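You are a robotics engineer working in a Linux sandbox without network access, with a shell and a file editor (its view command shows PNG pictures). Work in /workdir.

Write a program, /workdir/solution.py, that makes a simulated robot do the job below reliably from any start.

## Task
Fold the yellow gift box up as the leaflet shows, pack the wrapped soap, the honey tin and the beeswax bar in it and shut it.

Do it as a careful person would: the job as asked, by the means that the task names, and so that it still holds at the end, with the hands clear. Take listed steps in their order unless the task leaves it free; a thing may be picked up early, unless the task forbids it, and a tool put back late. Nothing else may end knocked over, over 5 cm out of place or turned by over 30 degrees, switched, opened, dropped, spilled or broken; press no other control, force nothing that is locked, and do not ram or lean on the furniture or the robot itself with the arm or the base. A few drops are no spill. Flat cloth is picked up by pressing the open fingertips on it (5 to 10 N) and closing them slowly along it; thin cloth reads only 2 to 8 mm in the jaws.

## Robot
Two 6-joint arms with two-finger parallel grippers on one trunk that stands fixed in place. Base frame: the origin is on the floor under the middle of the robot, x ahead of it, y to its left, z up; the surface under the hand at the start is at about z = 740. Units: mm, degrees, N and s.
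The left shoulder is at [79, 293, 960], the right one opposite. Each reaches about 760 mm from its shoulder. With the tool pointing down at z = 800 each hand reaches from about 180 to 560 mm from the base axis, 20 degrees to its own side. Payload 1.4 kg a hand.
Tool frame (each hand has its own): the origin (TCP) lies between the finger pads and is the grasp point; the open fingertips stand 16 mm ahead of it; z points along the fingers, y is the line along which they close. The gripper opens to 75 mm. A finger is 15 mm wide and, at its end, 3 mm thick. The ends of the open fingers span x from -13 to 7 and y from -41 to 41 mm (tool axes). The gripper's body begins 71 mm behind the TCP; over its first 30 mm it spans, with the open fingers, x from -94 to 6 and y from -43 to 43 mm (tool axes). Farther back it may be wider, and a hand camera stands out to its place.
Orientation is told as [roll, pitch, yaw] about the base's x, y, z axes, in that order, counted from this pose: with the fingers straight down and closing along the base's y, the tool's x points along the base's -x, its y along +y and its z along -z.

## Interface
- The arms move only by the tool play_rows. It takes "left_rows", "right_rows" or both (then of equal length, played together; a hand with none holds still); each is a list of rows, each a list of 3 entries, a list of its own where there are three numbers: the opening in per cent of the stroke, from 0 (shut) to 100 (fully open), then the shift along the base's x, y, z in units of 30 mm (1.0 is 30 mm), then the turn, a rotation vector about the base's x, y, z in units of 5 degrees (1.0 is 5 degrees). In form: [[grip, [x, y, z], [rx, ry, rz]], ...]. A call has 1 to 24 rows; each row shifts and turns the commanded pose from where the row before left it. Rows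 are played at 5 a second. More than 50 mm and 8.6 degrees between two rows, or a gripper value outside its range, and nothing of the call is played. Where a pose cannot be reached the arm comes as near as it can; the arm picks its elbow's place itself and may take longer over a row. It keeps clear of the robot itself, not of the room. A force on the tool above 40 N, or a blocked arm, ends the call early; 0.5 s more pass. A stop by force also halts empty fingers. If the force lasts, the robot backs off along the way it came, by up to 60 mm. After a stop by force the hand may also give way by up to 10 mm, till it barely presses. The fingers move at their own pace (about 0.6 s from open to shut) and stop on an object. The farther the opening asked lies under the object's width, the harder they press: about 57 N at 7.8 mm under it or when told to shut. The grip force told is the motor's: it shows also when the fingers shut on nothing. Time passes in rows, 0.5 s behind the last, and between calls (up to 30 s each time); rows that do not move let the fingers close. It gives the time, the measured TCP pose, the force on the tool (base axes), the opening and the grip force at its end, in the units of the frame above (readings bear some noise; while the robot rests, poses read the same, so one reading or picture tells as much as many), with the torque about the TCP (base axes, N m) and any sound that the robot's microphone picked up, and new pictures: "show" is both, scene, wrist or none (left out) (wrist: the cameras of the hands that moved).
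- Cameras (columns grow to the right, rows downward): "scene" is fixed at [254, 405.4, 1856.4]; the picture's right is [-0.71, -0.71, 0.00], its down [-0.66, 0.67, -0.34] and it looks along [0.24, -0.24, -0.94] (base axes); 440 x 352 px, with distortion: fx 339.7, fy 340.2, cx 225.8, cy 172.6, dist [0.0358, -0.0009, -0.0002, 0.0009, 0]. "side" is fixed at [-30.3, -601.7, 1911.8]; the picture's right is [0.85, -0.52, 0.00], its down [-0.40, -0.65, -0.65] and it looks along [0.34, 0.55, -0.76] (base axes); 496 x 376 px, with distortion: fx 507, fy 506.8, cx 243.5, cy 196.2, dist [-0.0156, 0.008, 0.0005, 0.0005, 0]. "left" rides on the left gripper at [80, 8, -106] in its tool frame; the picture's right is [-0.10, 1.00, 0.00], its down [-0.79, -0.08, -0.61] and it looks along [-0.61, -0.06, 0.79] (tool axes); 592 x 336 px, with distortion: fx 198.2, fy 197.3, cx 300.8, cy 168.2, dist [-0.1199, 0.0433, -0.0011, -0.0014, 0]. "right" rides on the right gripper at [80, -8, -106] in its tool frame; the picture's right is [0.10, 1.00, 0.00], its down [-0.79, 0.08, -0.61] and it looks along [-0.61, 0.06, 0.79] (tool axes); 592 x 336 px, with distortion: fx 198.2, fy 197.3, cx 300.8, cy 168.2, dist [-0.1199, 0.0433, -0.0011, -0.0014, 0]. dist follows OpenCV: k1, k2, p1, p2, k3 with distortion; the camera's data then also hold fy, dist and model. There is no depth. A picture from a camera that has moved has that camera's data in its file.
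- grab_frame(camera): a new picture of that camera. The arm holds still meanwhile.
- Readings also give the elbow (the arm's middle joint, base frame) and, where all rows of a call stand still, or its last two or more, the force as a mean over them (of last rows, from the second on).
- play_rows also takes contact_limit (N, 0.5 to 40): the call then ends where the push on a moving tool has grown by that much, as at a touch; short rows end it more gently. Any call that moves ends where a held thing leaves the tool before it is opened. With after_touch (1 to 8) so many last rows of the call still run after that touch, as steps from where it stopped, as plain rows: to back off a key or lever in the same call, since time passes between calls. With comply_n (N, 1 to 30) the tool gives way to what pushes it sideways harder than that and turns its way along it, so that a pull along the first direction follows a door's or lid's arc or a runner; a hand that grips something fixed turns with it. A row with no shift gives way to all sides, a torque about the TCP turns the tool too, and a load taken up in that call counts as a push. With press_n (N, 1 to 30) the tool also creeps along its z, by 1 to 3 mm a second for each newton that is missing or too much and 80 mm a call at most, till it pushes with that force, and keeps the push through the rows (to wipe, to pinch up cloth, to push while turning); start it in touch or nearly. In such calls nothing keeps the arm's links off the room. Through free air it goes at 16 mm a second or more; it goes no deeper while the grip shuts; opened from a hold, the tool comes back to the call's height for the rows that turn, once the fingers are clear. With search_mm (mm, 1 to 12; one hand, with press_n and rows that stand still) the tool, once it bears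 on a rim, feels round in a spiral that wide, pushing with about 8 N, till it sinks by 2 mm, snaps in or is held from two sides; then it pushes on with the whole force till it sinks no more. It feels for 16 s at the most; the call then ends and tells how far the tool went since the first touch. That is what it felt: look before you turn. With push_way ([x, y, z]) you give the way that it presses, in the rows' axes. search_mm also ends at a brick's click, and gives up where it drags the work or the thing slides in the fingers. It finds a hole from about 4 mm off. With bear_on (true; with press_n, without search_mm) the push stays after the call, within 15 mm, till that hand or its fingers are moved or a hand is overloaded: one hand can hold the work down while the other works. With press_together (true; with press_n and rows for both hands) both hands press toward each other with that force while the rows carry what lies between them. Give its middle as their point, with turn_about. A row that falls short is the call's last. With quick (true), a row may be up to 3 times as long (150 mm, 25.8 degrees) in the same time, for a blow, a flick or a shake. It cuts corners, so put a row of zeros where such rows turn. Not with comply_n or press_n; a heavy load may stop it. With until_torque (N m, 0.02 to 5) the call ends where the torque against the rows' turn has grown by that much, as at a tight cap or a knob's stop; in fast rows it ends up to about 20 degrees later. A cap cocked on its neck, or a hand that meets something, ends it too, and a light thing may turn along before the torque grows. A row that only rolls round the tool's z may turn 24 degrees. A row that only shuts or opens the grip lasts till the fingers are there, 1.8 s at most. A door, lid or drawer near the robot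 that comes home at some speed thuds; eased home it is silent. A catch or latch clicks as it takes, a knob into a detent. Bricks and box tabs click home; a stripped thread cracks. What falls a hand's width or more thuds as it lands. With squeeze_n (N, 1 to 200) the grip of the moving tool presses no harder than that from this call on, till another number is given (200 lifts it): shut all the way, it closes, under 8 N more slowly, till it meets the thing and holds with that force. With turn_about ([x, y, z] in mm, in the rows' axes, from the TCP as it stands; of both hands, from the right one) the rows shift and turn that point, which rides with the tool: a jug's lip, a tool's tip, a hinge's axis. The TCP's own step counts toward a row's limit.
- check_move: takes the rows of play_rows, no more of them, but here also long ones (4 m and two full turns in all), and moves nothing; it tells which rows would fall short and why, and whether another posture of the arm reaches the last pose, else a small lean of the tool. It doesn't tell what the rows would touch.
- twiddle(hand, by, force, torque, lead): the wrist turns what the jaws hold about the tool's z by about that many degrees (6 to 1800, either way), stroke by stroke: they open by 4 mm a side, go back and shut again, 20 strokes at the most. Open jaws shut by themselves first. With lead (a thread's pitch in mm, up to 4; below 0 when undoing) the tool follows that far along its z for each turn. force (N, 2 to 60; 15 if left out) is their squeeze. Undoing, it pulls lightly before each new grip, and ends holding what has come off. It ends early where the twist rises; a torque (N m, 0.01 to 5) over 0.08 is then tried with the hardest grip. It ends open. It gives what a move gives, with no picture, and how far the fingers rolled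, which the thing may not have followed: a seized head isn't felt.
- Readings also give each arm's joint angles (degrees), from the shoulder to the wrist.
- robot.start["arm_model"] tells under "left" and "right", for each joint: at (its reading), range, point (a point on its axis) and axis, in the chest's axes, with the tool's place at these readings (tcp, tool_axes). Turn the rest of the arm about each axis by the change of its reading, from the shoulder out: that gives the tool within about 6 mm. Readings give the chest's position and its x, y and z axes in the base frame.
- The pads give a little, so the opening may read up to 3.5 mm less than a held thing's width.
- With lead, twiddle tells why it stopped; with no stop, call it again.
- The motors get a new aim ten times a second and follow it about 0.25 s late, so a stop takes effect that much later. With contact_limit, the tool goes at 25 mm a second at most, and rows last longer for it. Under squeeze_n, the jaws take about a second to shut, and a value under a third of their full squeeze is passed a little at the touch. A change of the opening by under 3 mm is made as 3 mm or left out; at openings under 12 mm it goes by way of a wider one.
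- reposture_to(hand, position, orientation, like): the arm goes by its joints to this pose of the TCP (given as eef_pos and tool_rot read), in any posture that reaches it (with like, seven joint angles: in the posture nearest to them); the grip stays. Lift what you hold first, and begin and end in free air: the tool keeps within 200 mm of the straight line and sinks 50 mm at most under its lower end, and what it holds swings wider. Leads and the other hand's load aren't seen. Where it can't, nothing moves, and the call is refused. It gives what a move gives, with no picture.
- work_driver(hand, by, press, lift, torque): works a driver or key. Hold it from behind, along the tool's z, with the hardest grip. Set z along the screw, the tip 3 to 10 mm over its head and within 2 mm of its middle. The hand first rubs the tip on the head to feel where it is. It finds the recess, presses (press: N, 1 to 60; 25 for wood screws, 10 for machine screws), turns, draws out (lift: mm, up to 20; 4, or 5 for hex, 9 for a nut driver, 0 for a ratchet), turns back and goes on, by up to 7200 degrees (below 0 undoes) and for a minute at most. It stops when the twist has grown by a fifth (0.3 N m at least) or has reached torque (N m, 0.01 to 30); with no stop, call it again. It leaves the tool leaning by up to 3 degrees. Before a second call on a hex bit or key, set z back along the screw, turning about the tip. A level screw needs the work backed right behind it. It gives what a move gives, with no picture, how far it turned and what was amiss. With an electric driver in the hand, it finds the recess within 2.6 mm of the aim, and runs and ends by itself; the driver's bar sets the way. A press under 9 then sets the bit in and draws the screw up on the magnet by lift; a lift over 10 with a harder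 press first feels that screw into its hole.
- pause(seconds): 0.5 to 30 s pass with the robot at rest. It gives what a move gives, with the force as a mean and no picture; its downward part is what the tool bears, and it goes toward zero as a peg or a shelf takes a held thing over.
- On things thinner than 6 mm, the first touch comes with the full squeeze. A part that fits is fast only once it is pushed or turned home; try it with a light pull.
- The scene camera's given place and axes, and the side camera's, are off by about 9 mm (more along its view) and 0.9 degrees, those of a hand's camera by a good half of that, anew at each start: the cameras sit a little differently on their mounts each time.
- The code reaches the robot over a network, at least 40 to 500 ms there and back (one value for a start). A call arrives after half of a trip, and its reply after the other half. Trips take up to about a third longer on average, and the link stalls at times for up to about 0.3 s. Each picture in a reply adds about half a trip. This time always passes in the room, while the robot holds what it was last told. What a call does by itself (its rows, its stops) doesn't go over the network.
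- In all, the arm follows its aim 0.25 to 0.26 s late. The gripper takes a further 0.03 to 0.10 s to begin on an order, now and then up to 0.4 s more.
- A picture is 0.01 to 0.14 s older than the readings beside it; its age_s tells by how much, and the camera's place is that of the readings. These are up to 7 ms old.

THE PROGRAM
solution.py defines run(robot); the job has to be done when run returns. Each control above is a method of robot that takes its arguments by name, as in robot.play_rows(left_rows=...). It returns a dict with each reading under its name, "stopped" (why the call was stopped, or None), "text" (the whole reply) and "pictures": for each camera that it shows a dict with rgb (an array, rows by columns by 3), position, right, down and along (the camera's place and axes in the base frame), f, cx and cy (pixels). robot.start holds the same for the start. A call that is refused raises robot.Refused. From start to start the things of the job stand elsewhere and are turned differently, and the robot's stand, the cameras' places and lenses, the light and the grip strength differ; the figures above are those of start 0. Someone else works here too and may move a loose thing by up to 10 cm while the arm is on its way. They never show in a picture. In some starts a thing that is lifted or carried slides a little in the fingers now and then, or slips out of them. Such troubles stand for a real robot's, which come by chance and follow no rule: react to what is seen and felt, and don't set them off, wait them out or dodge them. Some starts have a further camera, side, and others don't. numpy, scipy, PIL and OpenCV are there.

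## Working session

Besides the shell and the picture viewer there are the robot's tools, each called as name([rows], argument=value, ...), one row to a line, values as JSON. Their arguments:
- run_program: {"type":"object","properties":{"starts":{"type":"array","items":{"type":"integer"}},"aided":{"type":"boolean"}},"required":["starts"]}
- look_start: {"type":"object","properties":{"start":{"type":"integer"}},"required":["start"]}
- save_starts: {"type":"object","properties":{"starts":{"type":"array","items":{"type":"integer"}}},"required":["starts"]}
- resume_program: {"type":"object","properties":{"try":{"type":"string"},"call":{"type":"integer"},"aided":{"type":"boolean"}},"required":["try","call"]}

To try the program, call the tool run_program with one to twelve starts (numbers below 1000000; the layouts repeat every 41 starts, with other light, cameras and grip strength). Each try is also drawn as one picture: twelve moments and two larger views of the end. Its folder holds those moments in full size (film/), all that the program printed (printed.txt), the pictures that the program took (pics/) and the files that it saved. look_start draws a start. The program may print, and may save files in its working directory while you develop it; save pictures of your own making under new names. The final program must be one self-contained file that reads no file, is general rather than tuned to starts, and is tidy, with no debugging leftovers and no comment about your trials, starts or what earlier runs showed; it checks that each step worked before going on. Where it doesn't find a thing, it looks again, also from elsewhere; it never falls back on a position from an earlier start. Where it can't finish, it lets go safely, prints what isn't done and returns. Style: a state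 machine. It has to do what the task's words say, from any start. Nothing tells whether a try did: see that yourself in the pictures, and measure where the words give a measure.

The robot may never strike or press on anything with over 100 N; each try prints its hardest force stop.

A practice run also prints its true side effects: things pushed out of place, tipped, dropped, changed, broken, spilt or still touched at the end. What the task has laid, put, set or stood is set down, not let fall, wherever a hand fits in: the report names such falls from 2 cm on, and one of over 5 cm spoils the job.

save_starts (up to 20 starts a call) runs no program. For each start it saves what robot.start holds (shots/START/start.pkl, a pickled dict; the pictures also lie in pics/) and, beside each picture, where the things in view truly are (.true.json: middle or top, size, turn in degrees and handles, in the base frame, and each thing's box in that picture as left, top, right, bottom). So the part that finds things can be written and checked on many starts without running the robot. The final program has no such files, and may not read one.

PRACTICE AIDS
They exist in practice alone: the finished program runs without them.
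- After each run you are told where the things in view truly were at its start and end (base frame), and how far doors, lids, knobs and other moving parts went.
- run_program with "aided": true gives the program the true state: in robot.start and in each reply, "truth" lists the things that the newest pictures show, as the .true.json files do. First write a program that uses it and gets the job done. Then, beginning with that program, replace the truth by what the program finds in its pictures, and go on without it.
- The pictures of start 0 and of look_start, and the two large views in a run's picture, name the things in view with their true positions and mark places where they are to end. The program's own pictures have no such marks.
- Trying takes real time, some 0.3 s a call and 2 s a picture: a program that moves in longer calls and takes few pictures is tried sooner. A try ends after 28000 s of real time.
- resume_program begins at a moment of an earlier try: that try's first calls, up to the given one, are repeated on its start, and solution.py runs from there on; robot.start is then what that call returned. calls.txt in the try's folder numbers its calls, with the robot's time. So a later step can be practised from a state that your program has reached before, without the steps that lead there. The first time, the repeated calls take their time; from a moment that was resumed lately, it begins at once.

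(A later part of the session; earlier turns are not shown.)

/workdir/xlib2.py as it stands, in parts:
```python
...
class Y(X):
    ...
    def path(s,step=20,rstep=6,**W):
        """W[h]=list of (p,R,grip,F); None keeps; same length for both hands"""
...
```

View /workdir/check072_0.png

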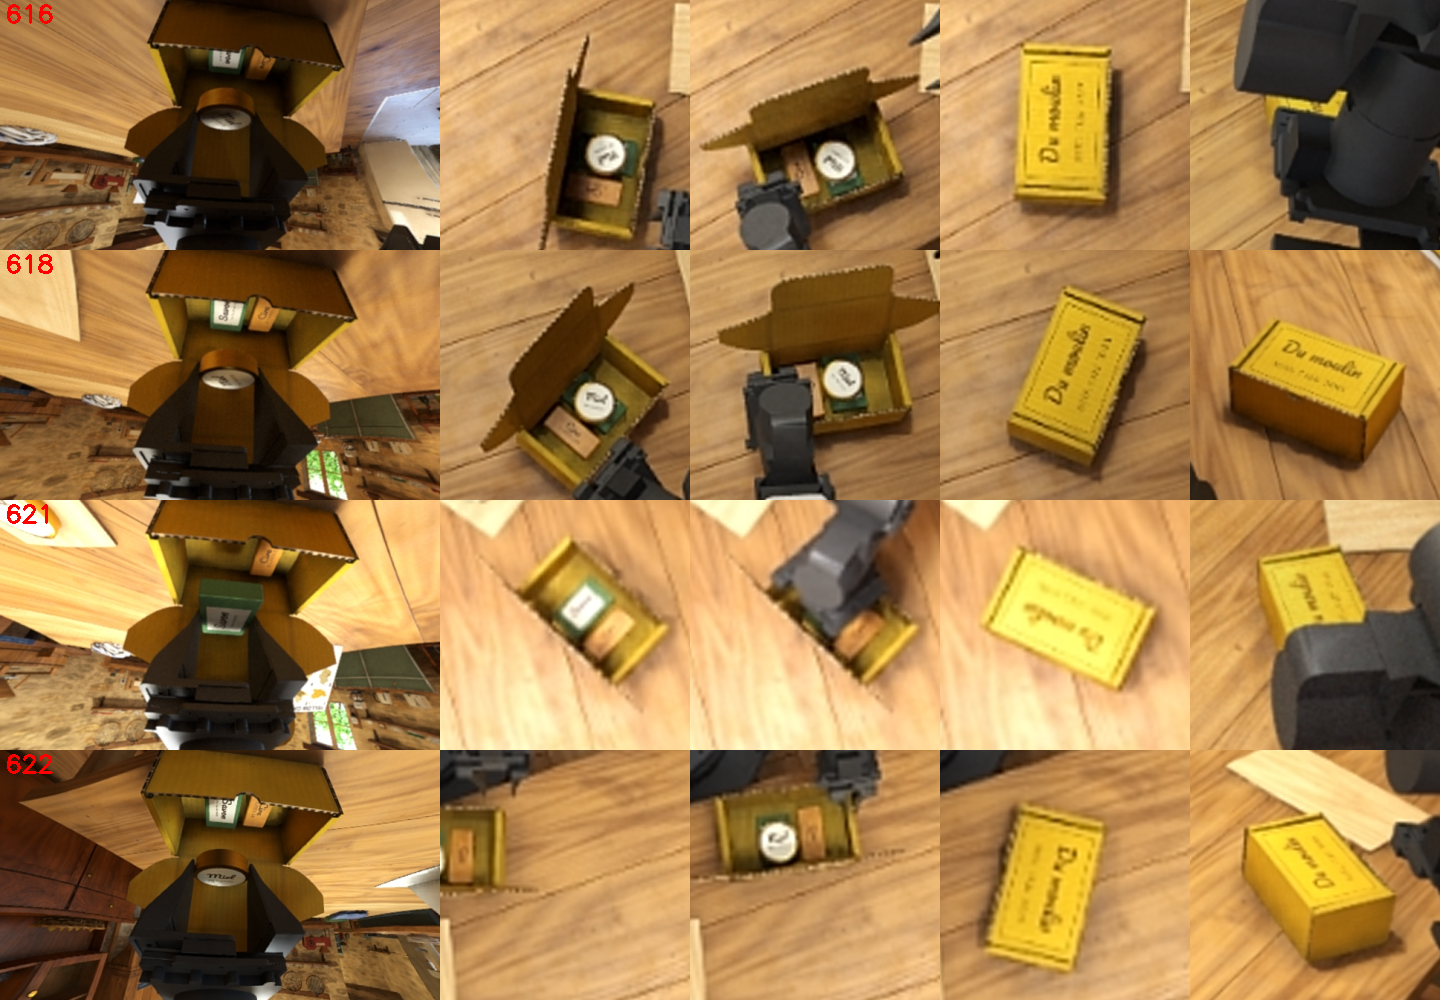

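View /workdir/check072_1.png

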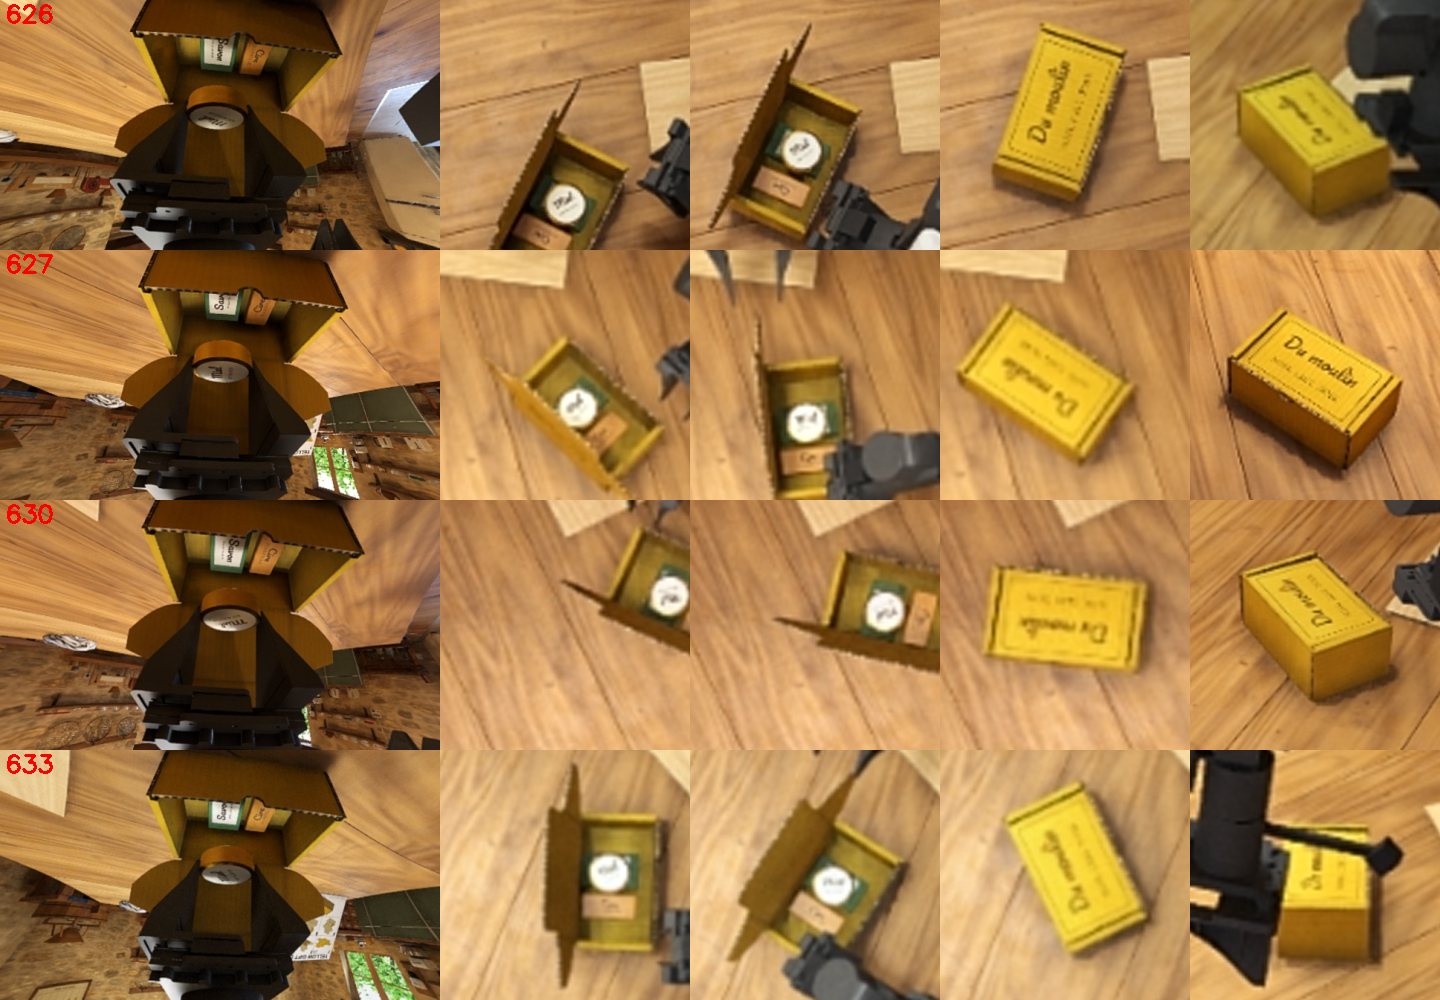

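View /workdir/check072_2.png

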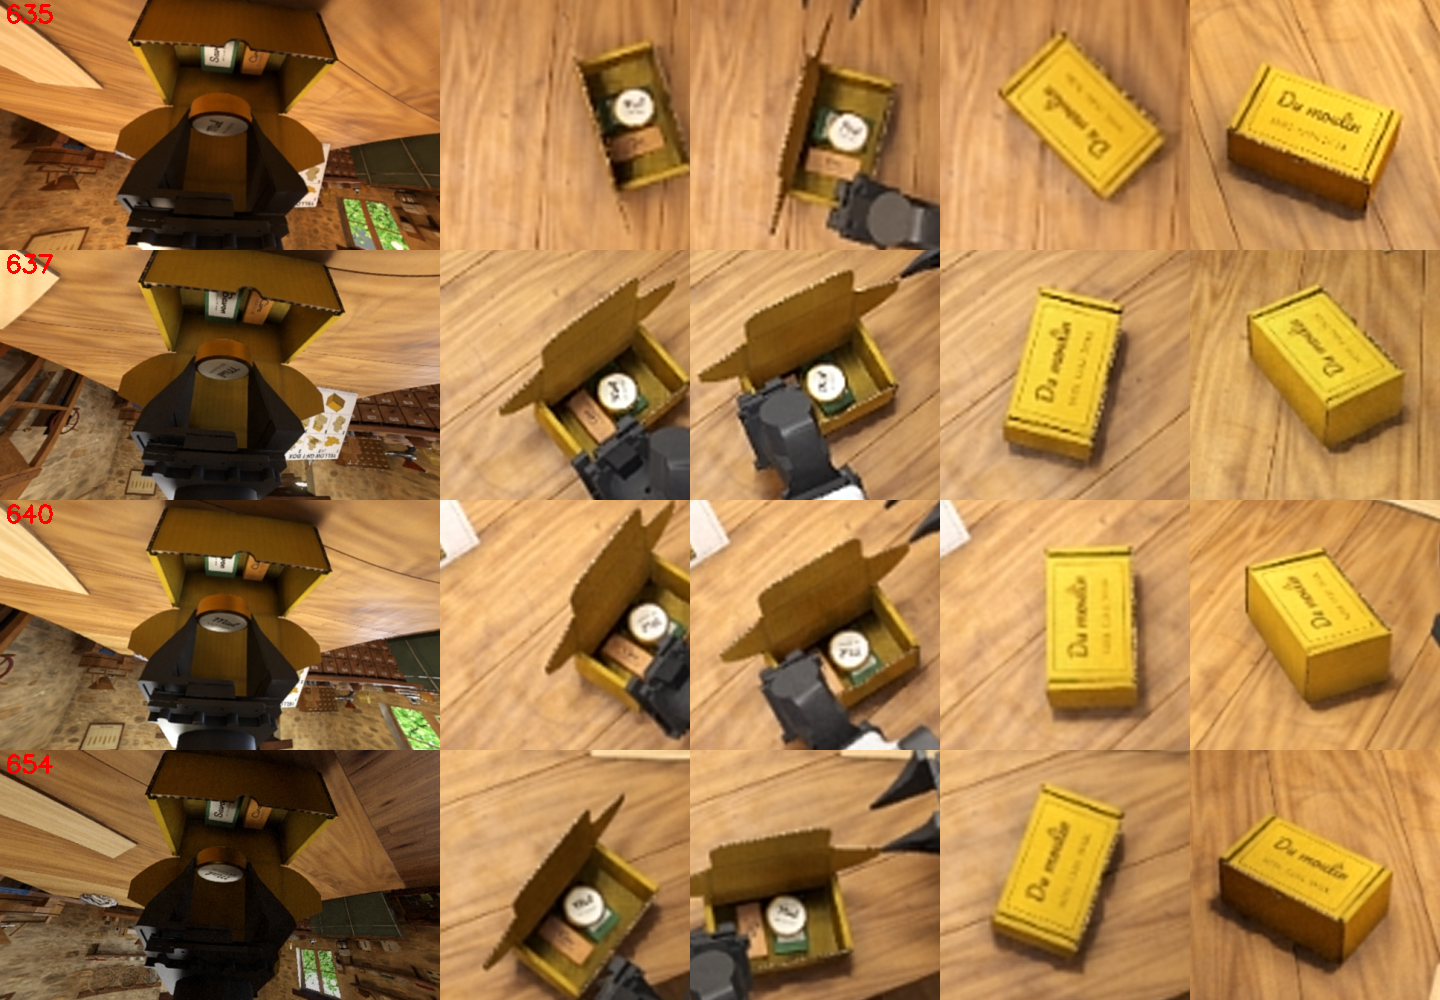

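```bash
cd /workdir && ls runs/072_start621/pics | grep png | tail -52 | tr '\n' ' '; cat > sheet4.py <<'E'
from sheet import *
def strip(run,names,cols=4):
    ims=[]
    for n in names:
        im=cv2.resize(cv2.imread(f'runs/{run}/pics/{n}'),(440,300),interpolation=cv2.INTER_AREA);cv2.putText(im,n,(5,22),0,0.7,(0,0,255),2);ims.append(im)
    while len(ims)%cols: ims.append(np.zeros_like(ims[0]))
    return np.vstack([np.hstack(ims[k:k+cols]) for k in range(0,len(ims),cols)])
P=[os.path.basename(p) for p in sorted(glob.glob('runs/072_start621/pics/*.png'))]
names=[p[4:-4] for p in P]
last=max(i for i in range(len(P)-3) if names[i:i+4]==['right','right','scene','right'])
cv2.imwrite('check621.png',strip('072_start621',P[last+4:last+20]))
cv2.imwrite('check637.png',strip('072_start637',['351_right.png','353_right.png','366_scene.png','369_right.png','372_scene.png','375_right.png','377_right.png','384_right.png']))
E
python3 sheet4.py; awk '$1>=325 && $1<=352' runs/072_start637/calls.txt | tr '\n' ';'
```

```text
252_left.png 264_scene.png 265_side.png 266_left.png 268_scene.png 269_left.png 276_scene.png 277_right.png 293_scene.png 294_left.png 310_scene.png 311_left.png 320_right.png 322_right.png 332_scene.png 333_right.png 340_right.png 342_right.png 351_scene.png 352_right.png 359_right.png 362_scene.png 363_side.png 365_right.png 371_scene.png 372_right.png 380_scene.png 381_left.png 387_scene.png 388_right.png 404_scene.png 405_side.png 406_right.png 409_scene.png 410_right.png 427_scene.png 428_side.png 429_right.png 434_scene.png 435_right.png 441_scene.png 442_left.png 459_scene.png 460_side.png 461_left.png 464_scene.png 465_left.png 492_scene.png 493_side.png 494_left.png 497_scene.png 498_side.png 325 570.4 s play_rows;326 570.7 s grab_frame;327 574.1 s play_rows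;328 574.4 s grab_frame;329 576.1 s play_rows;330 577.2 s play_rows;331 578.2 s play_rows;332 579.4 s play_rows;333 583.2 s play_rows;334 584.4 s play_rows;335 586.4 s play_rows;336 587.4 s reposture_to;337 588.4 s reposture_to;338 591.0 s play_rows;339 594.2 s play_rows;340 594.5 s grab_frame;341 594.9 s grab_frame;342 595.4 s grab_frame;343 595.8 s grab_frame;344 598.7 s play_rows;345 599.9 s play_rows;346 600.3 s grab_frame;347 600.8 s grab_frame;348 604.1 s play_rows;349 604.5 s grab_frame;350 607.7 s play_rows;351 608.0 s grab_frame;352 609.7 s play_rows;
```

View /workdir/check621.png

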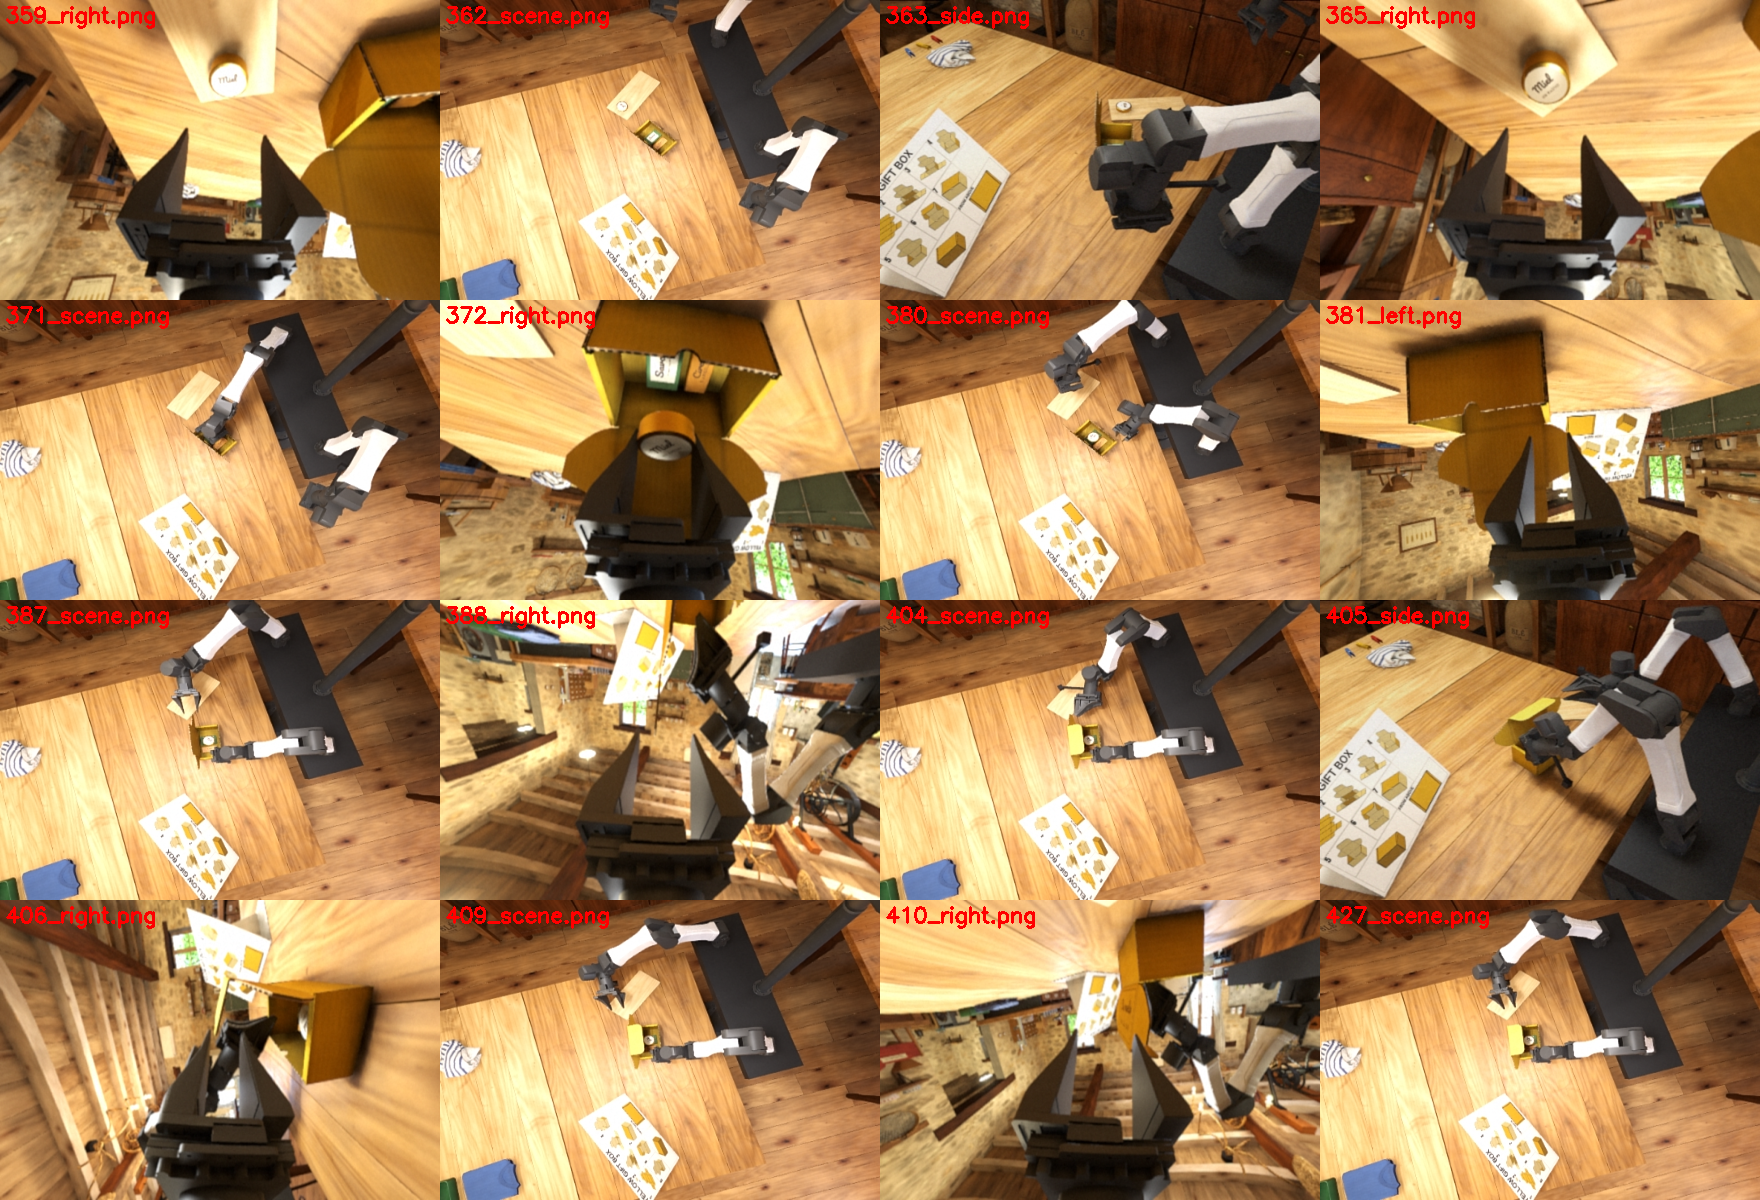

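View /workdir/check637.png

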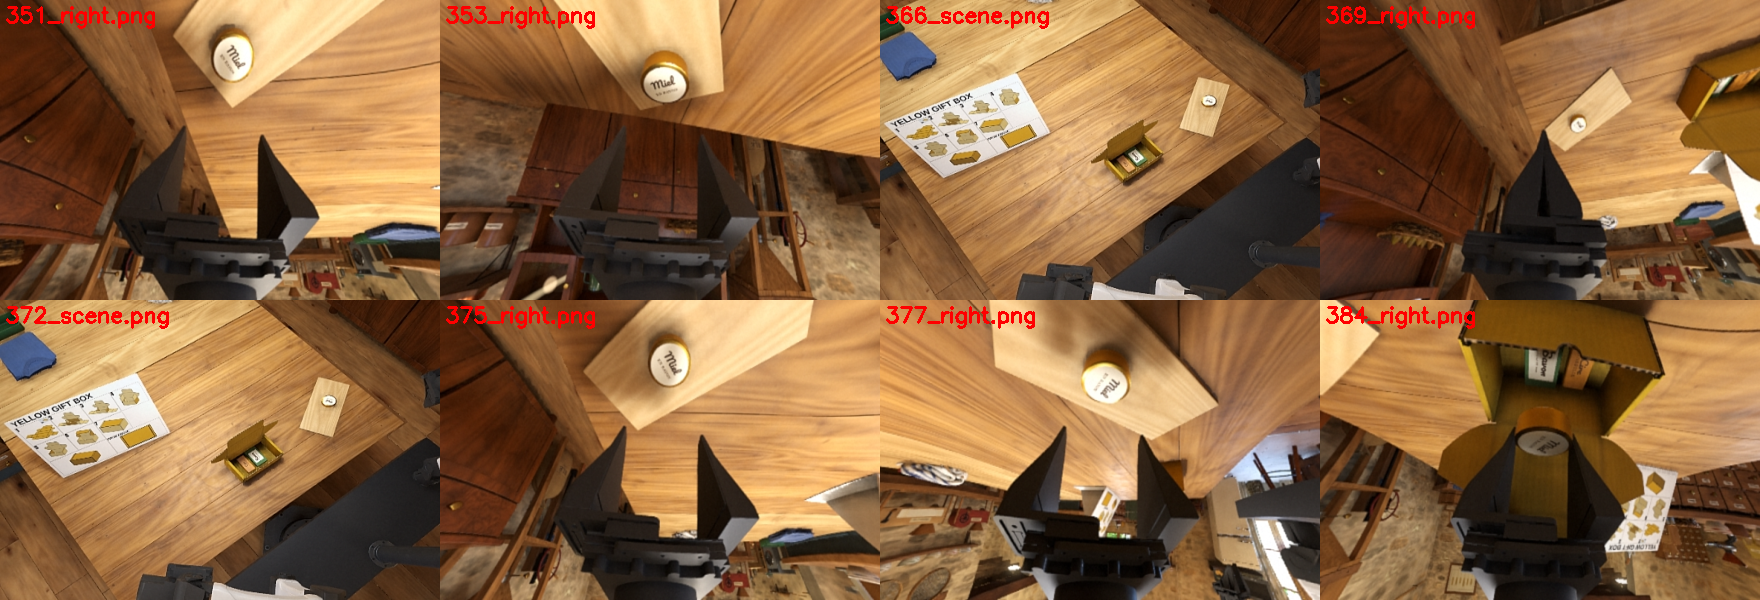

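```bash
cd /workdir; cmp solution.py runs/072_start654/solution.py && cmp solution.py runs/071_start40/solution.py && echo "final file = tested file"; grep -n -E "open\(|imread|imwrite|pickle|truth|np\.load" solution.py; for d in runs/07[12]_start*; do ls $d/pics | grep -c side.png; done | sort -n | head -2
```

```text
final file = tested file
16
16
```

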